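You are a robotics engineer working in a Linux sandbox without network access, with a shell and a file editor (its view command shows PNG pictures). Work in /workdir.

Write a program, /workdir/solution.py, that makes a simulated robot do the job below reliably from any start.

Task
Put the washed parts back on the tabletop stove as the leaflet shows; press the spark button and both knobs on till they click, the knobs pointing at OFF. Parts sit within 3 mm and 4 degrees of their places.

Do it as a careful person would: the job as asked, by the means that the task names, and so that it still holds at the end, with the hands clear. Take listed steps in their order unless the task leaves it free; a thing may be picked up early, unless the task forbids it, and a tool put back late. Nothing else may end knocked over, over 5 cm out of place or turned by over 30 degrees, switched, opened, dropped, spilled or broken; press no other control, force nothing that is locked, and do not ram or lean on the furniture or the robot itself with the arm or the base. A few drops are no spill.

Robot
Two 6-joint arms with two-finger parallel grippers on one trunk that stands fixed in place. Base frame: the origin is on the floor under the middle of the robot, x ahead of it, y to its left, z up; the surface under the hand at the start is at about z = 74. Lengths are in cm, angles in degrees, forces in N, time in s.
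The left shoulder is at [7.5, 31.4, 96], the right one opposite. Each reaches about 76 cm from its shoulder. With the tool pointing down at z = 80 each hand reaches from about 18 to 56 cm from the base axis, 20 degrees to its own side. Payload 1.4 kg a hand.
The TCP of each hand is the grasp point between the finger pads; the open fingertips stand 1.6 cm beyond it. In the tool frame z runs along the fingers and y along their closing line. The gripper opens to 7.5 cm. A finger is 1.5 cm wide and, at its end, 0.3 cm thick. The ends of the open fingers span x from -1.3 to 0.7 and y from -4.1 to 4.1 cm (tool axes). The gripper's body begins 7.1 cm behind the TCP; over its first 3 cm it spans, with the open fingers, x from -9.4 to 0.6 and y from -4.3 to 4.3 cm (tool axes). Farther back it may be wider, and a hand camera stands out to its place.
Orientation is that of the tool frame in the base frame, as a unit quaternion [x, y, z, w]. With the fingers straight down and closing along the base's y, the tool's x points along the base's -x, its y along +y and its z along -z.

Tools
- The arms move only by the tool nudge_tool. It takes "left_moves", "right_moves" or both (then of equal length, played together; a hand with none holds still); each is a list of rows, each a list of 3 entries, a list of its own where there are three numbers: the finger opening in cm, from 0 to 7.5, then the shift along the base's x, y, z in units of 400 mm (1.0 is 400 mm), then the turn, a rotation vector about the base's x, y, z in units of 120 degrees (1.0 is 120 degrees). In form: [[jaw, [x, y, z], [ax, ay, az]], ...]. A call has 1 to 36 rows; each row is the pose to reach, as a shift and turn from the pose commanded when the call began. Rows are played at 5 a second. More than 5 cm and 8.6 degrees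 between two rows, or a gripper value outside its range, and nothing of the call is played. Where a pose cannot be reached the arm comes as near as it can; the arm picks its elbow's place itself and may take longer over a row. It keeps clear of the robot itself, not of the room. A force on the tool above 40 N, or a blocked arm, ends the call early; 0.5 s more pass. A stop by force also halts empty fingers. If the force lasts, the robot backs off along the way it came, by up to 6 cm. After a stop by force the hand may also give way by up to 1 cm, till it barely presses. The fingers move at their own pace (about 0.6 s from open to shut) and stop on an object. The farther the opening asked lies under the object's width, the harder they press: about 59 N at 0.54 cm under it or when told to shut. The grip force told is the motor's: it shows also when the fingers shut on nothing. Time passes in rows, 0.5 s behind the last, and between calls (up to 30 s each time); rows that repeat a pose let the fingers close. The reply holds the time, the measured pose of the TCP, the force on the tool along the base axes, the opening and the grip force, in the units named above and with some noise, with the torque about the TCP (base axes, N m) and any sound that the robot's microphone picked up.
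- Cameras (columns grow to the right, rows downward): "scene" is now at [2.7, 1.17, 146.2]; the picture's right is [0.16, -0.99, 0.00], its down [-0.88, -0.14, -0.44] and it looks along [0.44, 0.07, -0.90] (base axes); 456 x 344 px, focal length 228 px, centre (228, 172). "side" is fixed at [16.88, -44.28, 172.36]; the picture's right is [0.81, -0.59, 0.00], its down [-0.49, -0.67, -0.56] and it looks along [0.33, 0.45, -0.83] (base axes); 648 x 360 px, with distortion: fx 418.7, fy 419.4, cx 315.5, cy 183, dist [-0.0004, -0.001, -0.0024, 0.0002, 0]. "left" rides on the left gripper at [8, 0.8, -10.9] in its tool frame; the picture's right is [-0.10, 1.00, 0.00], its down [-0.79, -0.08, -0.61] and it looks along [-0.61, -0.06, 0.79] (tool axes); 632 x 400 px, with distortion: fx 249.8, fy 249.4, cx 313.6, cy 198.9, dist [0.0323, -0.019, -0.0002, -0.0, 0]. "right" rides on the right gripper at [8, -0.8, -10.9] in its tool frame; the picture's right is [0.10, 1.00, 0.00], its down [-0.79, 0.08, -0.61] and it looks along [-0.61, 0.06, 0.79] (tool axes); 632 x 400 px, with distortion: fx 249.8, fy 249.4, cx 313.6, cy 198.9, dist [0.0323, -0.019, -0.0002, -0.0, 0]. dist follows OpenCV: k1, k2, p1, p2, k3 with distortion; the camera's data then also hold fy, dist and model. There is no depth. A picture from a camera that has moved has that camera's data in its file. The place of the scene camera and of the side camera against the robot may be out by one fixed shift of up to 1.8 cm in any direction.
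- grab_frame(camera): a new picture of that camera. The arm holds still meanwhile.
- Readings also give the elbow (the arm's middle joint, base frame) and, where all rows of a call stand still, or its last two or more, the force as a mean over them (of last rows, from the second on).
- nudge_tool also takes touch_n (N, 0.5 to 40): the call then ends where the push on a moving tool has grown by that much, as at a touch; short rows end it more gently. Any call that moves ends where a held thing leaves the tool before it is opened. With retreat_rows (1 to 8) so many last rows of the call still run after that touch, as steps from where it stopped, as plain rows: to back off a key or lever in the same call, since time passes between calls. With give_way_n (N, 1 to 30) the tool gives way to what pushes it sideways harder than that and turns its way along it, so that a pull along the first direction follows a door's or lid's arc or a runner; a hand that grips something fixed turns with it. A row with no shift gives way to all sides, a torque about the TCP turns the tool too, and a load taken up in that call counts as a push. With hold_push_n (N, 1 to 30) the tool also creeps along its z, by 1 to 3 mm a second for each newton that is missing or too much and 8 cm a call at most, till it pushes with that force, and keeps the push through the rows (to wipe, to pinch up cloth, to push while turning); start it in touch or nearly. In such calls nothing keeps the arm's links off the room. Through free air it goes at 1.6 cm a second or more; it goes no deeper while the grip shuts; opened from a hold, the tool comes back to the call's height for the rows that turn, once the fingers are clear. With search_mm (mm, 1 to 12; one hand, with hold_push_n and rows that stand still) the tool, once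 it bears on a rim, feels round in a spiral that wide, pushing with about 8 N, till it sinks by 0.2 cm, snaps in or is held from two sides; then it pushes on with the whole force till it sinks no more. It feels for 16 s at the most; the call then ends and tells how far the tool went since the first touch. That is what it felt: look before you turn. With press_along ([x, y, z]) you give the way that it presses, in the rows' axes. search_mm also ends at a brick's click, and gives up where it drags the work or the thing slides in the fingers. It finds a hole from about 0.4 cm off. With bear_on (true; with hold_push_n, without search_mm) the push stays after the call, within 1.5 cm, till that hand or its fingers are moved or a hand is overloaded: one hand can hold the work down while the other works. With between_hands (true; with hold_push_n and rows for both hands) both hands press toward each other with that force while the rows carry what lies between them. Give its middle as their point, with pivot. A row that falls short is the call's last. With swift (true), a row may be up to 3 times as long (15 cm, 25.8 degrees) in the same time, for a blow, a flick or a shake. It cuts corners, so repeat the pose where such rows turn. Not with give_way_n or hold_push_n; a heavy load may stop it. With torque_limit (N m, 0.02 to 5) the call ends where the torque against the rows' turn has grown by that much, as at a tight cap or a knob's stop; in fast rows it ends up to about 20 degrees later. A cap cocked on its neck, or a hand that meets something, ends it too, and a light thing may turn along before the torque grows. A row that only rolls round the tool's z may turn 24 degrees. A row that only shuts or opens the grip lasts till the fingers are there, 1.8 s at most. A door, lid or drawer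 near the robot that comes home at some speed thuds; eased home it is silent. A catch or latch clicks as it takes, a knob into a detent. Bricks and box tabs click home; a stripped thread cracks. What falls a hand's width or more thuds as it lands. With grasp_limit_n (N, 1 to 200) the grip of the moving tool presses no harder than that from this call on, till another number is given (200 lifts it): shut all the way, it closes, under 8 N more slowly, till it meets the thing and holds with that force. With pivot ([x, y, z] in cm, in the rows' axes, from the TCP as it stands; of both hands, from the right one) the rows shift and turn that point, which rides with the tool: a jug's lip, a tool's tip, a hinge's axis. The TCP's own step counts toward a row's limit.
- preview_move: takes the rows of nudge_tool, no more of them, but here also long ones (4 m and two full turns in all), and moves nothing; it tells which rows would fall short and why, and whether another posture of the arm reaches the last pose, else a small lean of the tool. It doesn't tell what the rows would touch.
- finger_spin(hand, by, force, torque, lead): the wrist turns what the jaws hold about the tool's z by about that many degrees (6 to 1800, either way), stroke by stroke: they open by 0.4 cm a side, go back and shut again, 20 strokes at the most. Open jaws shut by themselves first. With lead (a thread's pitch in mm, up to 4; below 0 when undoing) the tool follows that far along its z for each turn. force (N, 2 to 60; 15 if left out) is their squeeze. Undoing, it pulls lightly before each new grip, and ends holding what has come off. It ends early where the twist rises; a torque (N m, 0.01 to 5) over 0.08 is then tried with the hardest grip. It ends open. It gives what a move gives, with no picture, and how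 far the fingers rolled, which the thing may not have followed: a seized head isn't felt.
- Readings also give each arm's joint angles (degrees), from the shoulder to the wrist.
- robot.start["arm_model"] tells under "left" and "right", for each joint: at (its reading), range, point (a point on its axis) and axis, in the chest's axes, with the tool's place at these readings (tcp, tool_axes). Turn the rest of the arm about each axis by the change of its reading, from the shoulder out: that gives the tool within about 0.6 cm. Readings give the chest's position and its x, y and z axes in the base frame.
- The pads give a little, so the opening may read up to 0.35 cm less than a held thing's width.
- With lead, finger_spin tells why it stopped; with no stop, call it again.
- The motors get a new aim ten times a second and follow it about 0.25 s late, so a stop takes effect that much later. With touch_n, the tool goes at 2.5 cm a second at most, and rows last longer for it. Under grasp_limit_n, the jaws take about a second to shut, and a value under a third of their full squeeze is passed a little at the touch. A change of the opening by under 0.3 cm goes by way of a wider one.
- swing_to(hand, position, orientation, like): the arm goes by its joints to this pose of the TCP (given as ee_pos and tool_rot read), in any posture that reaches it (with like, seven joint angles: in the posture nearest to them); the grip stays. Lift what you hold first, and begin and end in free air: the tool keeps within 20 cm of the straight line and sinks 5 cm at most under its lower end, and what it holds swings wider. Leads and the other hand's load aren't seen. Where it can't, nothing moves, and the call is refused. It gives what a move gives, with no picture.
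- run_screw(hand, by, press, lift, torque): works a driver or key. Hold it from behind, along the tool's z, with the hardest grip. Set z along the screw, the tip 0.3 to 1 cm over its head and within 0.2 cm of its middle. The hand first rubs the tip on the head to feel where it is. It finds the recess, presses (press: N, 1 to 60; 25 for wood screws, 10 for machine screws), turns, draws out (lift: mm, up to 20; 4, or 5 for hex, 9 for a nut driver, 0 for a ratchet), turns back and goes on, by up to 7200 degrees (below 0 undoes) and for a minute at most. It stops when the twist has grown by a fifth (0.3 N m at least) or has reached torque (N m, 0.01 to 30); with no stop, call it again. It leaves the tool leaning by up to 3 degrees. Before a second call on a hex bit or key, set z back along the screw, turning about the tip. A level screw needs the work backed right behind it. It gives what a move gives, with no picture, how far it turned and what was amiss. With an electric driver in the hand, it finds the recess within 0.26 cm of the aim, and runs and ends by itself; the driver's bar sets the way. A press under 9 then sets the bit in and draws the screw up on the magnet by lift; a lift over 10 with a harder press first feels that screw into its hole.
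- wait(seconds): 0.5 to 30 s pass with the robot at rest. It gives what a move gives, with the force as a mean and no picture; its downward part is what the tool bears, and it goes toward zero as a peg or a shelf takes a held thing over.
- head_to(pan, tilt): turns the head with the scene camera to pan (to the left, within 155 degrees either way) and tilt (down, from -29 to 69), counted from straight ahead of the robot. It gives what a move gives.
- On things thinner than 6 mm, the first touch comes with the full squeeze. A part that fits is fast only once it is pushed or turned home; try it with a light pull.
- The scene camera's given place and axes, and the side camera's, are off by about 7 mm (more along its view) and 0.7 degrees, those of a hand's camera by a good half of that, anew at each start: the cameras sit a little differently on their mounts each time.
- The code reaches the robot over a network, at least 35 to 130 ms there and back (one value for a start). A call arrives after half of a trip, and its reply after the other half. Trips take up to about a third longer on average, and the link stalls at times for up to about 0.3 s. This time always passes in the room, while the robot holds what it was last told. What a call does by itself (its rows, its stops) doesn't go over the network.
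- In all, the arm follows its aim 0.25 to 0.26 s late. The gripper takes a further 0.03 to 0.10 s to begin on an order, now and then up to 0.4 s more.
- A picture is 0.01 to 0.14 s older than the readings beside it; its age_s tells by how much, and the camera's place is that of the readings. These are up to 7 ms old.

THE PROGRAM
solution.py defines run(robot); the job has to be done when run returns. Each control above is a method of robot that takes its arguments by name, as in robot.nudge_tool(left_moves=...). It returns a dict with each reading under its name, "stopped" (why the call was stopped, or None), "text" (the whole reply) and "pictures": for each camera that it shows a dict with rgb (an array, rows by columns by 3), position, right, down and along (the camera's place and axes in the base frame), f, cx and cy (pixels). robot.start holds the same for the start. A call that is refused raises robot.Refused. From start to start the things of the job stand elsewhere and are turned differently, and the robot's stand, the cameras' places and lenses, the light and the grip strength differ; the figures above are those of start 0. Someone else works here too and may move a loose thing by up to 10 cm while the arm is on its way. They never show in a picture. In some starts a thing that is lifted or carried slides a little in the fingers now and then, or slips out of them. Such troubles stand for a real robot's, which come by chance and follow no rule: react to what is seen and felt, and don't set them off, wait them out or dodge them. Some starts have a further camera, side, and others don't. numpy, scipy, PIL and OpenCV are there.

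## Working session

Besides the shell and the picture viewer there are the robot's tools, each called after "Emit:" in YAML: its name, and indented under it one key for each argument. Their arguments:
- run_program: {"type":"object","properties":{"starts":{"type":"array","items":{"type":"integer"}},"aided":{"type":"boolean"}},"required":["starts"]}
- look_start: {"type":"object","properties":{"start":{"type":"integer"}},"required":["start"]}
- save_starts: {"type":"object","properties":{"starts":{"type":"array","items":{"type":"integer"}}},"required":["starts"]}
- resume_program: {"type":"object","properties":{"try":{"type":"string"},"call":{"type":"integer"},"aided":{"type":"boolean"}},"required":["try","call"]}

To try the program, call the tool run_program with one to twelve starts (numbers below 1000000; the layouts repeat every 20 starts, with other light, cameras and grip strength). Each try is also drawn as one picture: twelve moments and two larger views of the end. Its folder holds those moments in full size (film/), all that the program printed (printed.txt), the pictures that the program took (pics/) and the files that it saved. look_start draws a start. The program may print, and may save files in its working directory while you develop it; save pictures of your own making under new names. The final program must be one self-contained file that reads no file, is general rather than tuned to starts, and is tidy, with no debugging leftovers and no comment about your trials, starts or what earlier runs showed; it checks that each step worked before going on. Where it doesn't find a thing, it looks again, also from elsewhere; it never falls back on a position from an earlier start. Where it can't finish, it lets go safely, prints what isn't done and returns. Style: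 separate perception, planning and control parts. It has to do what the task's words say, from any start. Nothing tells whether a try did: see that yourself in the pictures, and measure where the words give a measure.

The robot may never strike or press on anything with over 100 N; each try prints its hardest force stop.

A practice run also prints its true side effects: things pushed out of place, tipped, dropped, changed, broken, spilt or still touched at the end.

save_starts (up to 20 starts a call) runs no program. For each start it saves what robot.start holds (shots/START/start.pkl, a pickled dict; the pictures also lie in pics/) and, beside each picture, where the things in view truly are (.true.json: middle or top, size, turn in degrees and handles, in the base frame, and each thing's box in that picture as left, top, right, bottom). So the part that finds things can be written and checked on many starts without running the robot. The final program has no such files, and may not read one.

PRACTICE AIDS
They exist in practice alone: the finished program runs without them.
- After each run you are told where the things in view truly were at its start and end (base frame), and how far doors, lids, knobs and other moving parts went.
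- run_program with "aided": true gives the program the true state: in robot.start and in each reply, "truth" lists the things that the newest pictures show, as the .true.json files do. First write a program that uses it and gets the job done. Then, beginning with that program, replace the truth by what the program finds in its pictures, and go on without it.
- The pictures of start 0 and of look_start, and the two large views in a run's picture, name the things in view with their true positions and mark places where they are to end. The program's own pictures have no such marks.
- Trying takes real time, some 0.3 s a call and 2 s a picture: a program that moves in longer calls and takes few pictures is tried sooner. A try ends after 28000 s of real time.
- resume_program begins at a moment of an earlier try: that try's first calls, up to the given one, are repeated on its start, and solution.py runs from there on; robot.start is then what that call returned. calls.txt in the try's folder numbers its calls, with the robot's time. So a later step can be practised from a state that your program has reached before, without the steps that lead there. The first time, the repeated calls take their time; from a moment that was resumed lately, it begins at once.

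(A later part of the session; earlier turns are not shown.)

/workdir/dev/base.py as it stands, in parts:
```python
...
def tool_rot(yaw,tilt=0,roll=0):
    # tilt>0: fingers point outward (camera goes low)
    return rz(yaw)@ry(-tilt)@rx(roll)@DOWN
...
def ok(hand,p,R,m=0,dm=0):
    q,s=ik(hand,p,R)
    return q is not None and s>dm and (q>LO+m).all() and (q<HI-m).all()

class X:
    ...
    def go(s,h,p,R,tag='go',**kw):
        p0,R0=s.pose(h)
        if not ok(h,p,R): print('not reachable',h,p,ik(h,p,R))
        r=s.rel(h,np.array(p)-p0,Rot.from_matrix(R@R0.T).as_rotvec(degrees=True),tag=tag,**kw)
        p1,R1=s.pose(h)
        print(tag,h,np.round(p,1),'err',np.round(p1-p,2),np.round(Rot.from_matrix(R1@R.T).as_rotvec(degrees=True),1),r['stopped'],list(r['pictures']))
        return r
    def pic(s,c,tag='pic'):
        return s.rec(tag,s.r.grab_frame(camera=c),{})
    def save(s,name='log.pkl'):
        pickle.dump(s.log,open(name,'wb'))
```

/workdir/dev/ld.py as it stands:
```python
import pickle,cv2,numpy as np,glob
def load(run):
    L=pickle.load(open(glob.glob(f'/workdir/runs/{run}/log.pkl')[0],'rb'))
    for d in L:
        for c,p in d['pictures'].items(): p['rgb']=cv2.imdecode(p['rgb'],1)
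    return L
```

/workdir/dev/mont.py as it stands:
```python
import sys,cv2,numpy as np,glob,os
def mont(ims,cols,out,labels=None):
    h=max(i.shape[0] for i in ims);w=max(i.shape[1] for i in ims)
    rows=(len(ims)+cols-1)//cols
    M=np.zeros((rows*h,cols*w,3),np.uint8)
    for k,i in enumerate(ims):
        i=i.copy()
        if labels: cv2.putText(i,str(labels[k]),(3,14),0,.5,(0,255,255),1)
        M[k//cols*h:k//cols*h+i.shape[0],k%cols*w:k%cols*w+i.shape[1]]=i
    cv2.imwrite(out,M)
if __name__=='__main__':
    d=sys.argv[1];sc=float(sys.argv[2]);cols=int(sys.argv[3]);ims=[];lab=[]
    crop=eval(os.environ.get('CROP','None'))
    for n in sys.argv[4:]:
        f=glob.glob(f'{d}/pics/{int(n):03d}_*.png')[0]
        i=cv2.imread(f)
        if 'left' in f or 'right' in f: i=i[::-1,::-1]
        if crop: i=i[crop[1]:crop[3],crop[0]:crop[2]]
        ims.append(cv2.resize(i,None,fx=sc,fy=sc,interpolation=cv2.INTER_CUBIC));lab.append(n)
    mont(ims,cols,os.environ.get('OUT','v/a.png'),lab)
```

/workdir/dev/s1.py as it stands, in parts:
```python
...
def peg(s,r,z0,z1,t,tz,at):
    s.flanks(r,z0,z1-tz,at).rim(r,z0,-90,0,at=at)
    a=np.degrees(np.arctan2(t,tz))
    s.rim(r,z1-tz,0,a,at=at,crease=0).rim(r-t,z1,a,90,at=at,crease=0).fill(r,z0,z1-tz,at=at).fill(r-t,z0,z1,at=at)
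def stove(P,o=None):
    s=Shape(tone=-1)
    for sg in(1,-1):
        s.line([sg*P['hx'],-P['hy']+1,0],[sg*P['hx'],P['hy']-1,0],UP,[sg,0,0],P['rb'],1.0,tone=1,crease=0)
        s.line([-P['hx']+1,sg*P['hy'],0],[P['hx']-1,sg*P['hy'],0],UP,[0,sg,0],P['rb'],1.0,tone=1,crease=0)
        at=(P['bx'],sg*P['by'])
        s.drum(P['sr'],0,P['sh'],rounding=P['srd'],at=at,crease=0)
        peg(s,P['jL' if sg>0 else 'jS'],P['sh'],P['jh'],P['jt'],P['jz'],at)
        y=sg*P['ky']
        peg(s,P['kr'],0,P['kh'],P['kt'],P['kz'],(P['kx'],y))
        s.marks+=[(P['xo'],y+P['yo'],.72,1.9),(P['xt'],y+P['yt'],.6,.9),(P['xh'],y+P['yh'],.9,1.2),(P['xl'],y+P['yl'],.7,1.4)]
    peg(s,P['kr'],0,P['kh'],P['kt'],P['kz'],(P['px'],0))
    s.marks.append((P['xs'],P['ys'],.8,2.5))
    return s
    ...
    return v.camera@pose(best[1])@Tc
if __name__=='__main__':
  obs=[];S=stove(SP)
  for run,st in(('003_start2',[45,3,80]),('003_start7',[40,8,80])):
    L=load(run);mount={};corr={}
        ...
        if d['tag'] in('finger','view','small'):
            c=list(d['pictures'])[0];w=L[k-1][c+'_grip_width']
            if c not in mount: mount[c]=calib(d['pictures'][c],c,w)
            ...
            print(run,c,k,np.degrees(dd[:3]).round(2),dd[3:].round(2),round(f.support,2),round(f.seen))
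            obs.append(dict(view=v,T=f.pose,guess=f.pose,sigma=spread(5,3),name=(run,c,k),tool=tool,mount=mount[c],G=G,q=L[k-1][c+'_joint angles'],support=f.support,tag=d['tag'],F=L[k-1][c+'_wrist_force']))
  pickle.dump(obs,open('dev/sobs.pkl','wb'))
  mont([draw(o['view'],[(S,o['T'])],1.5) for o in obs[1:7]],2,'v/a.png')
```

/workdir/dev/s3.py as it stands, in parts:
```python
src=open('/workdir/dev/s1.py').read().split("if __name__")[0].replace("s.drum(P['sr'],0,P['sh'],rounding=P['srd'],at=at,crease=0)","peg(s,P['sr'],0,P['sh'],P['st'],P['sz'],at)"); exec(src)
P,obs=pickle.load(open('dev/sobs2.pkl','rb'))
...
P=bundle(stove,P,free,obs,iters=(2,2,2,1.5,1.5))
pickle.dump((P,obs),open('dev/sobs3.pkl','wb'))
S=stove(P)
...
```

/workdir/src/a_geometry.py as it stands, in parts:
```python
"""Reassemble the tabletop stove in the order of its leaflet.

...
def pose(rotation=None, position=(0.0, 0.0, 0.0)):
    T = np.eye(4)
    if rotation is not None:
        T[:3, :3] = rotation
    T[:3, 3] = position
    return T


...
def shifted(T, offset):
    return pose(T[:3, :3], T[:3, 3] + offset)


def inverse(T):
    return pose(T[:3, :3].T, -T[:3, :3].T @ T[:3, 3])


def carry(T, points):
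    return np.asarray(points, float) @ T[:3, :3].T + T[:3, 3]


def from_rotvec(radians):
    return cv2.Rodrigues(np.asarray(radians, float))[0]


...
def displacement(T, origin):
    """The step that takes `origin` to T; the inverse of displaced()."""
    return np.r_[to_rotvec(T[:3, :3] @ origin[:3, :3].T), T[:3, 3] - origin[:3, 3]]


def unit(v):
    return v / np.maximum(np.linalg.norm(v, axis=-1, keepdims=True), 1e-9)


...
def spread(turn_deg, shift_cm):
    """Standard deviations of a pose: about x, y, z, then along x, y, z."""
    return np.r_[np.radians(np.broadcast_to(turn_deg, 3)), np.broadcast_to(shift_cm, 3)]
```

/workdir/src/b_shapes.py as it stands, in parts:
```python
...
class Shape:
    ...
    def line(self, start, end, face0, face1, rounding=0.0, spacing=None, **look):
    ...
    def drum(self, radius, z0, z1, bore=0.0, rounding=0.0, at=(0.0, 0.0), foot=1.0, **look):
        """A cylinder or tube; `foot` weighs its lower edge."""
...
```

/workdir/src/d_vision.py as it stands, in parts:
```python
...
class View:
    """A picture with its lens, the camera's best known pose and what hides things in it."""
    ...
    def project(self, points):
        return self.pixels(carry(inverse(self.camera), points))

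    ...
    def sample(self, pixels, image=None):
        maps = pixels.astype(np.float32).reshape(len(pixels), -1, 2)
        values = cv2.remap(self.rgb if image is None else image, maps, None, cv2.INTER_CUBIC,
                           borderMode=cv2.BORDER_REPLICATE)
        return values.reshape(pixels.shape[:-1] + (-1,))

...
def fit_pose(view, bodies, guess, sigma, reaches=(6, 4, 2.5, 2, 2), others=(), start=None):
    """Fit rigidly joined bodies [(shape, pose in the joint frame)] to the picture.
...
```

```bash
cd /workdir && cat > dev/k1.py <<'EOF'
src=open('/workdir/dev/s1.py').read().split("if __name__")[0].replace("s.drum(P['sr'],0,P['sh'],rounding=P['srd'],at=at,crease=0)","peg(s,P['sr'],0,P['sh'],P['st'],P['sz'],at)"); exec(src)
P,_=pickle.load(open('dev/sobs3.pkl','rb'))
obs=pickle.load(open('dev/sobs.pkl','rb'))
S=stove(P)
out=[]
logs={r:load(r) for r in('003_start2','003_start7')}
for o in obs:
    v=o['view']
    f=fit_pose(v,[(S,np.eye(4))],o['T'],spread(3,1.5),(7,4,3,2,2,1.5))
    G=shifted(o['G'],[0,0,.6])
    true=G@inverse(f.pose)@v.camera@inverse(o['mount'])
    L=logs[o['name'][0]];k=o['name'][2];h=o['name'][1]
    qs=[np.array(d[h+'_joint angles']) for d in L[:k] if h+'_joint angles' in d]
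    out.append(dict(name=o['name'],true=true,tool=o['tool'],q=qs[-1],qs=qs,support=f.support,tag=o['tag'],F=o['F'],model=L[0]['arm_model'][h],cov=f.covariance,G=G,tq=L[k-1][h+'_torque']))
pickle.dump(out,open('dev/kobs.pkl','wb'))
print([round(o['support'],2) for o in out])
for r,L in logs.items(): print([t for t in L[0]['truth'] if 'tabletop' in t['name']])
EOF
python3 dev/k1.py
cat > dev/k2.py <<'EOF'
exec(open('/workdir/dev/ba.py').read())
import collections
O=pickle.load(open('dev/kobs.pkl','rb'))
def chain(m,q):
    T=np.eye(4);A=[]
    for p,a,q0,qq in zip(m['point'],m['axis'],m['at'],q):
        p=np.array(p)+[0,0,96];a=np.array(a)
        if not a.any(): continue
        a=unit(a)
        A.append((carry(T,p),T[:3,:3]@a))
        R=from_rotvec(a*np.radians(qq-q0)); T=T@pose(R,p-R@p)
    return A,carry(T,np.array(m['tcp'])+[0,0,96])
G=collections.defaultdict(list)
for o in O:
    if o['support']>.6: G[o['name'][:2]].append(o)
def feats(o,mode):
    A,tcp=chain(o['model'],o['q']); p=o['tool'][:3,3]
    J=np.array([np.r_[a,np.cross(a,p-c)] for c,a in A]).T*np.radians(1)
    cols=[J];pri=[2.]*6
    if 'base' in mode:
        B=np.eye(6); B[3:,:3]=np.array([np.cross(e,p-[40,5,80]) for e in np.eye(3)]).T
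        cols.append(B); pri+=[.003,.003,.01,.3,.3,.1]
    if 'back' in mode:
        qs=np.array(o['qs'])[:,[0,1,3,4,5,6]]; s=np.zeros(6)
        for d in np.diff(qs,axis=0): s=np.clip(s+d/.15,-1,1)
        cols.append(J*s); pri+=[.3]*6
    if 'grav' in mode:
        w=A[4][0]; tau=np.array([np.cross(w+.4*(p-w)-c,[0,0,-1])@a for c,a in A])
        cols.append(J*tau); pri+=[.02,.02,.02,.1,.1,.1]
    if 'gain' in mode:
        cols.append(J*(np.array(o['q'])[[0,1,3,4,5,6]]-[0,30,80,60,90,0])); pri+=[.01]*6
    if 'tool' in mode:
        R=o['tool'][:3,:3]; B=np.zeros((6,6));B[:3,:3]=R;B[3:,3:]=R; cols.append(B); pri+=[.005]*3+[.1]*3
    return np.hstack(cols),np.array(pri)
W=1/np.r_[np.radians([.1]*3),[.05]*3]
if __name__=='__main__':
 for mode in('','base','base tool','base tool back','base tool grav','base tool gain','base tool back grav','base tool back grav gain'):
  print('==',mode)
  for k,L in G.items():
    X=np.vstack([feats(o,mode)[0]*W[:,None] for o in L]);pri=feats(L[0],mode)[1]
    y=np.concatenate([displacement(o['true'],o['tool'])*W for o in L]); w=np.ones(len(y))
    for it in range(5):
        x=np.linalg.solve(X.T@(X*w[:,None])+np.diag(pri**-2.),X.T@(w*y)); r=y-X@x; w=1/(1+(r/3)**2)
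    r=(r.reshape(-1,6)/W); r[:,:3]=np.degrees(r[:,:3])
    print(k,len(L),'rms',(1.48*np.median(np.abs(r),0)).round(2),'x',x[:6].round(2))
    if mode=='base tool back grav': print('   base',x[6:12],'\n   back',x[12:18],'\n   grav',x[18:24],'\n   tool',x[24:30])
EOF
python3 dev/k2.py
```

```text
[0.98, 0.99, 0.98, 0.98, 0.97, 0.98, 0.96, 0.96, 0.96, 0.96, 0.97, 0.94, 0.97, 0.99, 0.96, 0.99, 0.98, 0.98, 0.98, 0.98, 0.98, 0.98, 0.98, 0.98, 0.98, 0.98, 0.98, 0.97, 0.98, 0.96, 0.98, 0.98, 0.98, 0.99, 0.99, 0.99, 0.99, 0.99, 0.99, 0.99, 0.98, 0.96, 0.96, 0.97, 0.96, 0.96, 0.95, 0.98, 0.98, 0.99, 0.98, 0.95, 0.96, 0.97, 0.96, 0.97, 0.99, 0.99, 0.99, 0.99, 0.94, 0.99, 0.99, 0.99, 0.99, 0.99, 0.98, 0.99, 0.98, 0.99, 0.99, 0.97, 0.98, 0.98, 0.98, 0.95, 0.99, 0.99, 0.99, 0.99, 0.99, 0.97, 0.99, 0.98, 0.99, 0.97, 0.98, 0.99, 0.98, 0.98, 0.98, 0.98, 0.96, 0.99, 0.97, 0.96, 0.99, 0.99, 0.99, 0.99, 0.99, 0.98, 0.99, 0.97, 0.99, 0.97, 0.93, 0.93, 0.96, 0.91, 0.97, 0.93, 0.92, 0.94, 0.94, 0.94, 0.96, 0.95, 0.92, 0.96, 0.94, 0.97, 0.97, 0.97, 0.97, 0.97, 0.97, 0.97, 0.97, 0.95, 0.98, 0.97, 0.97, 0.98, 0.97, 0.98, 0.96, 0.97, 0.97, 0.97]
[{'name': 'tabletop stove', 'centre': [45.7, 3.0, 78.3], 'size': [38.0, 27.3, 8.7], 'yaw': -90.0, 'tilt': 0, 'foot_top_z': [74.0, 82.7]}]
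[{'name': 'tabletop stove', 'centre': [40.6, 8.0, 78.3], 'size': [38.0, 27.3, 8.7], 'yaw': -90.0, 'tilt': 0, 'foot_top_z': [74.0, 82.7]}]
== 
('003_start2', 'left') 35 rms [0.1  0.16 0.19 0.22 0.18 0.15] x [ 0.21  3.67 -5.44  5.69  3.67  1.27]
('003_start2', 'right') 35 rms [0.17 0.1  0.19 0.12 0.12 0.1 ] x [-0.09  0.15 -0.    0.38  0.15  0.21]
('003_start7', 'left') 35 rms [0.42 0.1  0.17 0.1  0.16 0.07] x [-0.63  0.37 -0.29  0.49 -1.44 -2.92]
('003_start7', 'right') 35 rms [0.19 0.11 0.2  0.09 0.2  0.09] x [-0.24  1.56 -1.91  2.43  0.65 -1.41]
== base
('003_start2', 'left') 35 rms [0.1  0.16 0.19 0.12 0.11 0.05] x [-0.04  0.48 -0.44  4.15  3.24  1.68]
('003_start2', 'right') 35 rms [0.11 0.09 0.2  0.09 0.1  0.03] x [-0.36  0.57 -0.23  0.65 -0.47  0.43]
('003_start7', 'left') 35 rms [0.29 0.13 0.15 0.09 0.12 0.03] x [-1.04  0.51  0.03  0.6  -2.18 -3.02]
('003_start7', 'right') 35 rms [0.12 0.07 0.18 0.07 0.1  0.04] x [-0.46  0.72 -0.23  1.64 -0.02 -0.98]
== base tool
('003_start2', 'left') 35 rms [0.1  0.15 0.19 0.08 0.09 0.06] x [-0.03  0.75 -0.31  3.85  3.19  1.68]
('003_start2', 'right') 35 rms [0.07 0.09 0.2  0.08 0.09 0.03] x [-0.38  0.73 -0.28  0.46 -0.44  0.35]
('003_start7', 'left') 35 rms [0.16 0.11 0.17 0.05 0.07 0.02] x [-0.89  0.66  0.22 -0.02 -2.1  -2.78]
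('003_start7', 'right') 35 rms [0.11 0.09 0.18 0.08 0.06 0.04] x [-0.49  1.03 -0.25  1.44 -0.05 -1.05]
== base tool back
('003_start2', 'left') 35 rms [0.11 0.14 0.07 0.08 0.06 0.05] x [-0.03  1.11 -0.76  3.84  3.22  1.57]
('003_start2', 'right') 35 rms [0.07 0.1  0.1  0.04 0.06 0.03] x [-0.36  0.92 -0.47  0.42 -0.44  0.41]
('003_start7', 'left') 35 rms [0.13 0.13 0.11 0.04 0.03 0.02] x [-0.85  0.79 -0.    0.16 -2.03 -2.76]
('003_start7', 'right') 35 rms [0.11 0.09 0.14 0.04 0.05 0.04] x [-0.54  1.16 -0.52  1.62 -0.02 -1.14]
== base tool grav
('003_start2', 'left') 35 rms [0.07 0.1  0.19 0.06 0.1  0.05] x [-0.01  0.81 -0.69  3.81  3.28  1.69]
('003_start2', 'right') 35 rms [0.06 0.09 0.17 0.07 0.1  0.03] x [-0.38  0.66 -0.03  0.4  -0.43  0.35]
('003_start7', 'left') 35 rms [0.07 0.08 0.14 0.04 0.06 0.03] x [-0.92 -0.11  0.34 -0.05 -2.1  -2.84]
('003_start7', 'right') 35 rms [0.07 0.09 0.14 0.07 0.06 0.04] x [-0.46  0.66 -0.58  1.39  0.01 -1.01]
== base tool gain
('003_start2', 'left') 35 rms [0.07 0.1  0.17 0.05 0.1  0.05] x [ 0.13  0.76 -0.54  4.14  3.3   1.65]
('003_start2', 'right') 35 rms [0.06 0.08 0.15 0.07 0.09 0.03] x [-0.5   0.6  -0.29  0.68 -0.47  0.36]
('003_start7', 'left') 35 rms [0.08 0.08 0.13 0.05 0.07 0.02] x [-0.98  0.24  0.25  0.59 -2.06 -2.77]
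('003_start7', 'right') 35 rms [0.11 0.08 0.14 0.06 0.06 0.04] x [-0.67  0.76 -0.26  1.83 -0.05 -1.03]
== base tool back grav
('003_start2', 'left') 35 rms [0.06 0.07 0.06 0.03 0.05 0.04] x [ 0.03  1.01 -1.    3.76  3.31  1.66]
   base [ 0.004 -0.007 -0.01   1.127 -0.564 -0.074] 
   back [-0.108 -0.031  0.033  0.032 -0.044 -0.007] 
   grav [ 0.    -0.001  0.003  0.113  0.067  0.08 ] 
   tool [ 0.     0.003 -0.001  0.08   0.013 -0.188]
('003_start2', 'right') 35 rms [0.07 0.08 0.09 0.05 0.06 0.04] x [-0.35  0.93 -0.59  0.36 -0.44  0.43]
   base [-0.005 -0.012  0.005  0.003 -0.151  0.109] 
   back [-0.094 -0.02  -0.002 -0.01  -0.043 -0.009] 
   grav [ 0.     0.     0.001  0.021 -0.041  0.079] 
   tool [ 0.001  0.003 -0.     0.022  0.014 -0.155]
('003_start7', 'left') 35 rms [0.07 0.05 0.09 0.04 0.04 0.02] x [-0.88  0.05  0.13  0.02 -2.06 -2.83]
   base [ 0.006 -0.011 -0.004  0.228 -0.016  0.061] 
   back [-0.071 -0.021  0.011 -0.013 -0.04  -0.01 ] 
   grav [0.    0.01  0.002 0.057 0.078 0.086] 
   tool [-0.001  0.004  0.001  0.043  0.041 -0.213]
('003_start7', 'right') 35 rms [0.09 0.08 0.13 0.05 0.06 0.04] x [-0.49  0.67 -0.54  1.52  0.05 -1.09]
   base [-0.006 -0.011  0.007  0.395  0.207  0.115] 
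   back [-0.076 -0.034 -0.005 -0.036 -0.081 -0.022] 
   grav [0.    0.007 0.004 0.034 0.005 0.043] 
   tool [-0.     0.001 -0.001  0.041  0.014 -0.213]
== base tool back grav gain
('003_start2', 'left') 35 rms [0.05 0.1  0.07 0.03 0.06 0.03] x [-0.05  1.11 -0.75  3.43  3.32  1.65]
('003_start2', 'right') 35 rms [0.07 0.07 0.09 0.04 0.06 0.04] x [-0.7   0.23  0.09  0.45 -0.44  0.42]
('003_start7', 'left') 35 rms [0.08 0.05 0.07 0.03 0.04 0.02] x [-1.04  0.2   0.07  0.05 -2.07 -2.77]
('003_start7', 'right') 35 rms [0.11 0.07 0.11 0.04 0.05 0.04] x [-0.77  0.15 -0.2   1.72  0.05 -1.08]
```

```bash
cd /workdir && cat > dev/crop.py <<'EOF'
import sys,cv2,glob,numpy as np
sys.path.insert(0,'/workdir/dev')
from mont import mont
def crop(run,n,x,y,h,size=530,g=.55):
    f=glob.glob(f'/workdir/runs/{run}/pics/{n:03d}_*.png')[0]; i=cv2.imread(f)
    if 'left' in f or 'right' in f: i=i[::-1,::-1]
    i=cv2.copyMakeBorder(np.ascontiguousarray(i),200,200,200,200,0)[int(y-h)+200:int(y+h)+200,int(x-h)+200:int(x+h)+200]
    return cv2.resize((255*(i/255)**g).astype('u1'),(size,size),interpolation=cv2.INTER_CUBIC)
EOF
python3 - <<'EOF'
import sys; sys.path.insert(0,'/workdir/dev')
from crop import *
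r='002_start0'
mont([crop(r,25,100,290,110),crop(r,64,540,265,110),crop(r,36,290,340,100),crop(r,25,350,310,45),crop(r,64,310,315,45),crop(r,16,615,55,40) ,crop(r,20,575,165,40),crop(r,32,340,330,65),crop(r,58,260,240,80)],3,'v/a.png')
EOF
```

```text
(no output)
```

View /workdir/v/a.png

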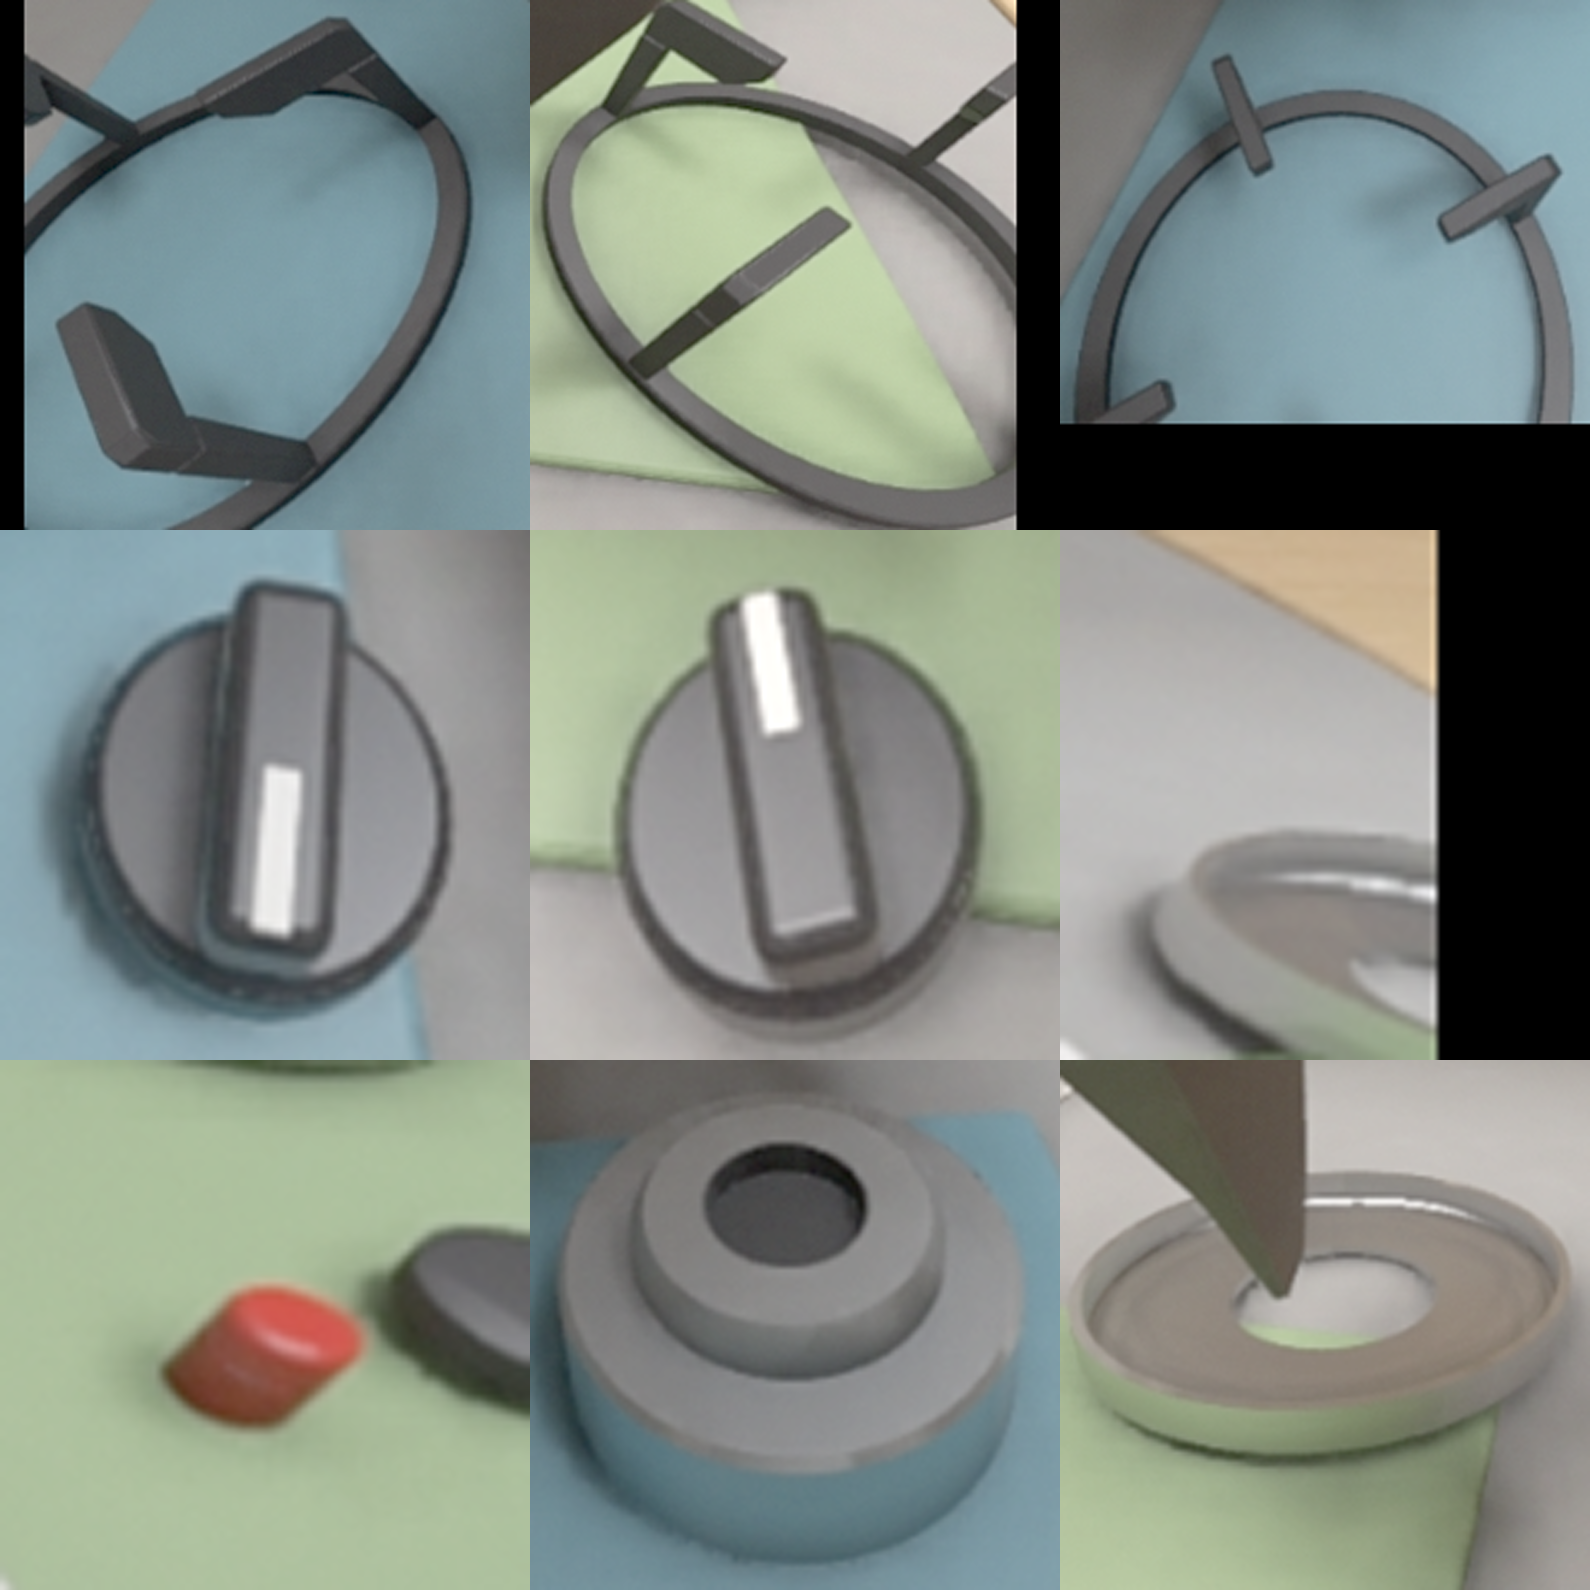

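```bash
cd /workdir && python3 - <<'EOF'
import pickle,numpy as np,json,glob
for k in range(20):
    s=pickle.load(open(f'shots/{k}/start.pkl','rb'))
    T={}
    for f in glob.glob(f'shots/{k}/pics/*.true.json'):
        for t in json.load(open(f))['things']: T[(t['name'],tuple(t['centre']))]=t
    st=[t for t in T.values() if 'tabletop' in t['name']][0]
    print(k,s['chest position'],s['head pan, tilt'],s['left_ee_pos'],s['right_ee_pos'],st['centre'],st['yaw'],st['foot_top_z'],s['left_grip_width'],s['right_grip_width'])
EOF
cat > dev/e3.py <<'EOF'
def run(robot):
    x=X(robot)
    try:
        rng=np.random.default_rng(3)
        T=robot.start['truth']
        st=[t for t in T if t['name']=='tabletop stove'][0]['centre']
        park={'left':[25,48,100],'right':[25,-48,100]}
        for h in park: x.go(h,park[h],tool_rot(0))
        L,R='left','right'
        x.go(L,[38,22,104],tool_rot(-45,40),jaw=0); x.go(L,[42,14,106],tool_rot(-70,72))
        x.go(R,[45,-20,97],tool_rot(20,0))
        for yaw in (20,-45,-90,65,110):
            x.go(R,[46,-8,97],tool_rot(yaw,0)); x.pic(L,'mutual')
        x.go(R,[46,-8,105],tool_rot(20,0)); x.pic(L,'mutual')
        x.go(R,[46,-8,90],tool_rot(20,0)); x.pic(L,'mutual'); x.pic('scene','mutual')
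        x.go(R,[45,-20,97],tool_rot(20,0)); x.go(R,park[R],tool_rot(0))
        x.go(L,[38,22,104],tool_rot(-45,40),jaw=7.5); x.go(L,park[L],tool_rot(0))
        def visit(h,p,Rm):
            if not ok(h,p,Rm,4,.6): return False
            if (p+Rm@[8,0,-10.9])[2]<88.5: return False
            p0,R0=x.pose(h)
            rv=Rot.from_matrix(Rm@R0.T).as_rotvec()
            if np.linalg.norm(rv)>2.2 or not all(ok(h,p0+(p-p0)*t,Rot.from_rotvec(rv*t).as_matrix()@R0,1,.1) for t in np.linspace(0,1,12)): return False
            x.go(h,p,Rm); return True
        for h in (L,R):
            sg=1 if h=='left' else -1
            yaw=np.degrees(np.arctan2(st[1]-30*sg,st[0]-6))
            x.go(h,[st[0]-8,st[1]+sg*8,95],tool_rot(yaw/2,10))
            x.go(h,[st[0]-8,st[1]+sg*4,87],tool_rot(yaw/2,0)); x.pic(h,'finger')
            n=0
            while n<5:
                p=np.array([st[0]+rng.uniform(-9,8),st[1]+rng.uniform(-14,14),rng.uniform(88,97)])
                yaw=np.degrees(np.arctan2(p[1]-30*sg,p[0]-6))
                if visit(h,p,tool_rot(yaw+rng.uniform(-80,80),rng.uniform(-15,25))): x.pic(h,'view'); n+=1
            for t in T:
                c=np.array(t['centre'])
                if 'board' in t['name'] or 'tabletop' in t['name'] or (c[1]-st[1])*sg<0: continue
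                n=0
                for tries in range(3000):
                    yaw=np.degrees(np.arctan2(c[1]-30*sg,c[0]-6))+rng.uniform(-100,100)
                    Rm=tool_rot(yaw,rng.uniform(-10,10) if n<2 else rng.uniform(10,42))
                    ahead=np.array([np.cos(np.radians(yaw)),np.sin(np.radians(yaw)),0])
                    p=c+ahead*rng.uniform(-9,7); p[2]=rng.uniform(85,87)
                    cam=p+Rm@[8,0,-10.9]; d=Rm.T@(c-cam); ang=np.degrees(np.arctan2(-d[0],d[2]))
                    if not (12<ang<36) and tries<1500: continue
                    if not 10<ang<42: 
                        if tries%300==299: n+=1
                        if n>=4: break
                        continue
                    if visit(h,p,Rm): x.pic(h,'view'); n+=1
                    if n>=4: break
            p0,R0=x.pose(h); x.go(h,[st[0]-8,st[1]+sg*25,98],tool_rot(0,10))
            x.go(h,park[h],tool_rot(0))
    finally:
        x.save()
EOF
cat dev/base.py dev/e3.py > solution.py
python3 - <<'EOF'
import json,glob
for k in range(20):
    T={}
    for f in glob.glob(f'/workdir/shots/{k}/pics/*.true.json'):
        for t in json.load(open(f))['things']: T[(t['name'],tuple(t['centre']))]=t
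    print(k,[(t['name'].replace('burner ','').replace('flame ','')[-10:],round(t['centre'][0]),round(t['centre'][1]),t['tilt']) for t in T.values() if t['centre'][1]<0 and 'board' not in t['name']])
EOF
```

```text
0 [-0.0, -0.02, 95.98] [9.1, 63.6] [22.77, 49.85, 98.79] [28.74, -42.13, 98.92] [43.8, 12.5, 78.3] -90.0 [74.0, 82.7] 7.51 7.5
1 [-0.02, 0.0, 96.0] [5.0, 62.2] [33.64, 25.03, 98.84] [29.89, -39.38, 98.57] [40.7, 18.0, 78.3] -90.0 [74.0, 82.7] 7.5 7.49
2 [0.0, -0.0, 96.01] [5.5, 67.0] [26.05, 46.28, 98.64] [25.98, -45.98, 101.24] [45.7, 3.0, 78.3] -90.0 [74.0, 82.7] 7.48 7.49
3 [0.01, 0.01, 95.99] [13.7, 64.0] [20.45, 51.56, 98.8] [29.94, -39.58, 98.59] [45.7, 18.0, 78.3] -90.0 [74.0, 82.7] 7.52 7.5
4 [0.0, -0.0, 96.0] [0.4, 60.2] [26.61, 45.82, 98.72] [25.77, -46.77, 98.79] [42.9, 2.3, 78.3] -88.0 [74.0, 82.7] 7.52 7.49
5 [0.0, 0.0, 96.01] [5.0, 51.3] [24.36, 47.66, 102.84] [27.28, -44.2, 98.71] [50.2, 7.7, 78.3] -91.0 [74.0, 82.7] 7.52 7.51
6 [-0.01, -0.0, 96.0] [9.5, 52.4] [22.81, 49.78, 98.82] [28.73, -42.3, 101.4] [45.7, 13.0, 78.3] -90.0 [74.0, 82.7] 7.5 7.51
7 [0.0, -0.01, 96.0] [7.2, 63.6] [32.25, 22.86, 102.17] [31.33, -11.84, 98.83] [40.6, 8.0, 78.3] -90.0 [74.0, 82.7] 7.48 7.49
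8 [0.0, 0.01, 96.0] [9.7, 63.5] [33.83, 20.65, 98.82] [27.76, -43.42, 98.58] [40.6, 8.0, 78.3] -90.0 [74.0, 82.7] 7.51 7.52
9 [0.0, 0.02, 96.01] [-3.3, 59.7] [26.61, 45.78, 98.63] [25.72, -46.9, 98.79] [45.7, 2.4, 78.3] -91.0 [74.0, 82.7] 7.48 7.52
10 [-0.01, 0.0, 96.0] [7.2, 58.9] [30.69, 13.14, 98.86] [31.51, -10.97, 98.89] [50.7, 8.0, 78.3] -90.0 [74.0, 82.7] 7.51 7.49
11 [0.02, 0.02, 96.0] [12.0, 59.9] [23.68, 48.28, 103.37] [27.91, -43.45, 98.65] [40.6, 8.0, 78.3] -90.0 [74.0, 82.7] 7.51 7.51
12 [-0.01, 0.02, 96.0] [11.9, 56.2] [33.7, 28.3, 98.83] [29.72, -40.42, 98.59] [50.6, 18.0, 78.3] -90.0 [74.0, 82.7] 7.52 7.5
13 [-0.0, -0.0, 96.0] [-3.0, 64.8] [29.84, 14.91, 101.72] [31.66, -10.72, 98.86] [35.7, 3.0, 78.3] -90.0 [74.0, 82.7] 7.49 7.5
14 [-0.01, 0.01, 96.0] [4.8, 60.2] [30.06, 14.52, 98.85] [27.69, -43.78, 98.79] [45.7, 8.0, 78.3] -90.0 [74.0, 82.7] 7.5 7.48
15 [0.0, -0.01, 95.98] [10.1, 61.1] [30.65, 13.38, 98.84] [27.4, -44.09, 98.61] [45.7, 8.0, 78.3] -90.0 [74.0, 82.7] 7.5 7.5
16 [-0.01, -0.0, 96.0] [0.3, 50.6] [24.11, 48.31, 101.75] [27.67, -43.82, 98.78] [50.7, 8.0, 78.3] -90.0 [74.0, 82.7] 7.49 7.5
17 [-0.0, 0.01, 96.01] [11.4, 61.5] [31.71, 23.6, 102.38] [28.96, -41.9, 98.82] [45.7, 13.0, 78.3] -90.0 [74.0, 82.7] 7.51 7.48
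18 [0.01, -0.01, 96.01] [6.6, 61.2] [30.21, 14.2, 98.83] [28.05, -43.84, 98.69] [40.6, 8.0, 78.3] -90.0 [74.0, 82.7] 7.48 7.52
19 [0.02, -0.01, 96.0] [11.2, 61.9] [32.6, 22.36, 98.83] [26.83, -5.17, 98.86] [40.6, 12.8, 78.3] -90.0 [74.0, 82.7] 7.49 7.51
0 [('large ring', 52, -36, 10), ('drip pan', 65, -30, 4), ('an support', 35, -33, 0), ('small head', 64, -14, 13), ('small cap', 50, -26, 0), ('stove knob', 29, -18, 0), ('ark button', 49, -20, 0)]
1 [('large ring', 68, -12, 0), ('drip pan', 54, -31, 5), ('an support', 30, -31, 5), ('small head', 53, -11, 0), ('small cap', 42, -11, 0), ('stove knob', 30, -7, 0), ('ark button', 32, -12, 0)]
2 [('large ring', 51, -23, 0), ('drip pan', 54, -42, 0), ('an support', 36, -38, 0), ('small head', 70, -28, 0), ('small cap', 41, -27, 0), ('stove knob', 29, -21, 0), ('ark button', 46, -30, 0)]
3 [('large ring', 50, -7, 0), ('drip pan', 55, -29, 0), ('an support', 37, -23, 0), ('small head', 71, -13, 0), ('small cap', 60, -8, 0), ('stove knob', 30, -7, 0), ('ark button', 42, -12, 0)]
4 [('large ring', 51, -23, 0), ('drip pan', 57, -45, 0), ('an support', 38, -39, 0), ('small head', 59, -30, 0), ('small cap', 39, -25, 0), ('stove knob', 30, -25, 0), ('ark button', 49, -29, 0)]
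5 [('large ring', 56, -19, 0), ('drip pan', 66, -32, 0), ('an support', 42, -34, 0), ('small head', 66, -16, 0), ('small cap', 48, -21, 0), ('stove knob', 35, -23, 0), ('ark button', 52, -26, 0)]
6 [('large ring', 47, -12, 0), ('drip pan', 58, -35, 0), ('an support', 35, -28, 0), ('small head', 60, -13, 0), ('small cap', 71, -13, 0), ('stove knob', 36, -14, 0), ('ark button', 46, -24, 0)]
7 [('large ring', 46, -18, 0), ('drip pan', 61, -34, 4), ('an support', 37, -38, 0), ('small head', 55, -15, 0), ('small cap', 35, -16, 0), ('stove knob', 24, -18, 0), ('ark button', 41, -25, 0)]
8 [('large ring', 43, -39, 0), ('drip pan', 60, -35, 4), ('an support', 29, -29, 0), ('small head', 58, -17, 0), ('small cap', 46, -22, 0), ('stove knob', 38, -15, 0), ('ark button', 41, -30, 0)]
9 [('large ring', 51, -23, 0), ('drip pan', 60, -46, 4), ('an support', 36, -47, 4), ('small head', 71, -28, 0), ('small cap', 40, -27, 0), ('stove knob', 31, -26, 0), ('ark button', 49, -31, 0)]
10 [('large ring', 52, -17, 0), ('drip pan', 73, -30, 3), ('an support', 41, -34, 0), ('small head', 68, -4, 0), ('small cap', 43, -16, 0), ('stove knob', 34, -23, 0), ('ark button', 51, -26, 0)]
11 [('large ring', 46, -18, 0), ('drip pan', 59, -34, 5), ('an support', 31, -33, 0), ('small head', 43, -34, 0), ('small cap', 60, -20, 0), ('stove knob', 29, -14, 0), ('ark button', 45, -29, 0)]
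12 [('large ring', 54, -6, 0), ('drip pan', 65, -30, 0), ('an support', 40, -32, 5), ('small head', 67, -17, 0), ('small cap', 44, -11, 0), ('stove knob', 36, -6, 0), ('ark button', 44, -18, 0)]
13 [('large ring', 29, -24, 0), ('drip pan', 44, -39, 0), ('an support', 28, -47, 5), ('small head', 58, -36, 0), ('small cap', 21, -20, 0), ('stove knob', 21, -27, 0), ('ark button', 35, -31, 0)]
14 [('large ring', 51, -17, 0), ('drip pan', 58, -34, 0), ('an support', 35, -37, 0), ('small head', 65, -18, 11), ('small cap', 42, -18, 0), ('stove knob', 34, -17, 0), ('ark button', 46, -25, 0)]
15 [('large ring', 51, -18, 0), ('drip pan', 54, -38, 0), ('an support', 36, -33, 0), ('small head', 69, -30, 0), ('small cap', 42, -18, 0), ('stove knob', 28, -19, 16), ('ark button', 36, -21, 0)]
16 [('large ring', 74, -17, 0), ('drip pan', 59, -40, 0), ('an support', 41, -37, 0), ('small head', 65, -18, 0), ('small cap', 58, -19, 0), ('stove knob', 33, -10, 0), ('ark button', 51, -20, 0)]
17 [('large ring', 50, -14, 0), ('drip pan', 63, -32, 4), ('an support', 34, -33, 0), ('small head', 70, -15, 0), ('small cap', 30, -19, 0), ('stove knob', 32, -12, 0), ('ark button', 52, -20, 0)]
18 [('large ring', 47, -16, 0), ('drip pan', 60, -36, 4), ('an support', 38, -42, 5), ('small head', 63, -19, 0), ('small cap', 41, -24, 0), ('stove knob', 29, -15, 0), ('ark button', 47, -22, 0)]
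19 [('large ring', 42, -17, 0), ('drip pan', 58, -36, 4), ('an support', 31, -30, 0), ('small head', 67, -15, 0), ('small cap', 34, -16, 0), ('stove knob', 28, -15, 0), ('ark button', 41, -22, 0)]
```

Emit:
run_program:
  starts: [14]
  aided: true

```text
start 14: the program ran to its end; ended at 167 s after 150 calls; force stops 0; side effects: none; picture: runs/004_start14/film.png
truly, at the start (base frame, cm): tabletop stove middle [45.7, 8.0, 78.3], turned -90.0 degrees; drip pan middle [55.6, 48.9, 75.3], turned -90.0 degrees; pan support middle [36.3, 48.9, 77.3], turned -90.0 degrees; large burner head middle [59.6, 34.2, 75.7], turned -90.0 degrees; large flame ring middle [50.8, -16.8, 75.2], turned -18.0 degrees; large burner cap middle [41.6, 34.2, 75.3], turned -90.0 degrees; drip pan middle [58.5, -34.4, 75.3], turned -13.0 degrees; pan support middle [34.7, -36.6, 77.3], turned 16.0 degrees; small burner head middle [64.9, -18.4, 75.5], turned -46.0 degrees; small flame ring middle [50.6, 34.2, 75.2], turned -90.0 degrees; small burner cap middle [41.6, -18.2, 75.3], turned -90.0 degrees; stove knob middle [28.9, 36.0, 76.0], turned 167.0 degrees; stove knob middle [34.4, -16.7, 76.0], turned 18.0 degrees; spark button middle [46.1, -25.4, 75.6], turned -90.0 degrees; green draining board middle [46.1, -27.2, 74.3], turned -90.0 degrees; teal draining board middle [46.1, 43.2, 74.3], turned -90.0 degrees
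truly, at the end (base frame, cm): tabletop stove middle [45.7, 8.0, 78.3], turned -90.0 degrees; drip pan middle [55.6, 48.9, 75.3], turned -90.0 degrees; pan support middle [36.3, 48.9, 77.3], turned -90.0 degrees; large burner head middle [59.6, 34.2, 75.7], turned -90.0 degrees; large flame ring middle [50.8, -16.8, 75.2], turned -18.0 degrees; large burner cap middle [41.6, 34.2, 75.3], turned -90.0 degrees; drip pan middle [58.5, -34.4, 75.3], turned -13.0 degrees; pan support middle [34.7, -36.6, 77.3], turned 16.0 degrees; small burner head middle [64.9, -18.4, 75.5], turned -46.0 degrees; small flame ring middle [50.6, 34.2, 75.2], turned -90.0 degrees; small burner cap middle [41.6, -18.2, 75.3], turned -90.0 degrees; stove knob middle [28.9, 36.0, 76.0], turned 167.0 degrees; stove knob middle [34.4, -16.7, 76.0], turned 18.0 degrees; spark button middle [46.1, -25.4, 75.6], turned -90.0 degrees; teal draining board middle [46.1, 43.2, 74.3], turned -90.0 degrees; green draining board middle [46.1, -27.2, 74.3], turned -90.0 degrees
1 -0.1   0.13] [ 0.4  0.3 -0.2] None []
go right [37.7  4.  87. ] err [ 0.07  0.03 -0.11] [-0.2 -0.3  0.1] None []
go right [39.8 -6.  91.8] err [-0.1   0.09 -0.14] [-0.3  0.5 -0. ] None []
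go right [38.   2.  89.4] err [ 0.1  -0.02  0.1 ] [ 0.2  0.1 -0.1] None []
go right [39.8  1.6 95.9] err [-0.04  0.03  0.03] [ 0.2 -0.3  0.3] None []
go right [37.3  7.9 93.4] err [ 0.02 -0.01  0.02] [-0.  -0.5 -0.3] None []
go right [47.7 -0.7 93.6] err [0.02 0.07 0.02] [ 0.2 -0.2  0.1] None []
go right [ 51.2 -18.7  85.6] err [-0.15  0.03  0.05] [-0.5  0.4  0.1] None []
go right [ 47.  -23.7  85.6] err [ 0.09 -0.07 -0.18] [-0.3 -0.1  0. ] None []
go right [ 48.9 -14.6  85.3] err [ 0.03 -0.03  0.11] [ 0.2 -0.4 -0.1] None []
go right [ 47.5 -18.1  86.7] err [-0.09 -0.01 -0.12] [-0.4 -0.2 -0.2] None []
go right [ 51.3 -38.5  86.7] err [0.03 0.01 0.15] [ 0.3 -0.2 -0.1] None []
go right [ 54.5 -38.2  85.6] err [ 0.15  0.01 -0.01] [-0.3  0.1  0.1] None []
go right [ 52.1 -35.4  86.9] err [-0.09  0.02 -0.02] [0.1 0.1 0.6] None []
go right [ 51.2 -37.8  85.4] err [ 0.01 -0.02  0.06] [-0.  -0.1 -0.6] None []
go right [ 34.6 -39.4  86.2] err [-0.1  -0.06 -0.24] [-0.1  0.   0.6] None []
go right [ 34.8 -35.4  86.5] err [ 0.14 -0.04  0.09] [ 0.2  0.1 -0.2] None []
go right [ 34.4 -28.4  85.7] err [-0.09  0.08  0.09] [ 0.2 -0.3  0.1] None []
go right [ 36.2 -31.8  86.2] err [ 0.04 -0.13  0.01] [-0.2  0.3  0.2] None []
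go right [ 37.4 -18.2  86.8] err [ 0.03  0.06 -0.03] [-0.3 -0.2 -0.3] None []
go right [ 41.7 -19.   86.7] err [-0.08  0.09 -0.07] [-0.2  0.7 -0.3] None []
go right [ 39.9 -21.9  85.7] err [-0.01 -0.07  0.07] [-0.6 -0.1  0.3] None []
go right [ 41.6 -18.2  86.8] err [0.04 0.09 0.01] [ 0.1 -0.4 -0. ] None []
go right [ 32.3 -19.1  85.4] err [ 0.02  0.   -0.04] [-0.2 -0.5 -0.1] None []
go right [ 30.  -15.1  85.6] err [-0.06 -0.08 -0.06] [-0.1  0.2  0.5] None []
go right [ 31.4 -22.   85.6] err [-0.01  0.02  0.12] [ 0.1  0.2 -0.3] None []
go right [ 33.9 -16.4  85.1] err [ 0.06 -0.   -0.04] [ 0.1 -0.1  0.3] None []
go right [ 43.6 -23.7  86.2] err [-0.09  0.02  0.01] [-0.2 -0.1 -0. ] None []
go right [ 46.4 -29.1  85.4] err [ 0.05 -0.02 -0.08] [ 0.3  0.  -0. ] None []
go right [ 43.9 -21.1  85.7] err [-0.07  0.06  0.17] [ 0.  -0.2  0.1] None []
go right [ 42.3 -19.7  85.8] err [ 0.08 -0.18 -0.1 ] [-0.3  0.1 -0.4] None []
go right [ 37.7 -17.   98. ] err [ 0.06  0.13 -0.01] [ 0.2  0.  -0.1] None []
go right [ 25 -48 100] err [ 0.03  0.06 -0.02] [-0.2 -0.3  0.5] None []
```

```bash
cd /workdir && cat > dev/m1.py <<'EOF'
exec(open('/workdir/dev/ba.py').read())
MOUNT={'left':pose(from_rotvec(np.radians([-28.46,-31.37,91.76])),[8.0,.78,-11.06])}
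L=load('004_start14'); ims=[]
for k,d in enumerate(L):
    if d['tag']=='mutual' and 'left' in d['pictures']:
        v=View(d['pictures']['left']); r=L[k-1]
        T=pose(Rotation.from_quat(r['right_tool_rot']).as_matrix(),r['right_ee_pos'])
        # rectify on the plane through the tool origin facing the camera
        e=unit(inverse(T)[:3,:3]@(v.camera[:3,3]-T[:3,3])*[1,1,0]); u=np.cross([0,0,1],e)
        a,b=np.meshgrid(np.arange(-15,15,.05),np.arange(-26,4,.05))
        P=carry(T,a[...,None]*u+b[...,None]*UP)
        im=(255*(np.clip(v.sample(v.project(P))[...,::-1],0,255)/255)**.5).astype('u1').copy()
        for g in range(-15,16,5): cv2.line(im,((g+15)*20,0),((g+15)*20,600),(0,255,0),1)
        for g in range(-25,5,5): cv2.line(im,(0,(g+26)*20),(600,(g+26)*20),(0,255,0),1)
        cv2.putText(im,f'u={u.round(2)} eye={carry(inverse(T),v.camera[:3,3]).round(1)}',(5,590),0,.5,(0,0,255),1)
        ims.append(im)
mont(ims,3,'v/a.png')
EOF
python3 dev/m1.py
```

```text
(no output)
```

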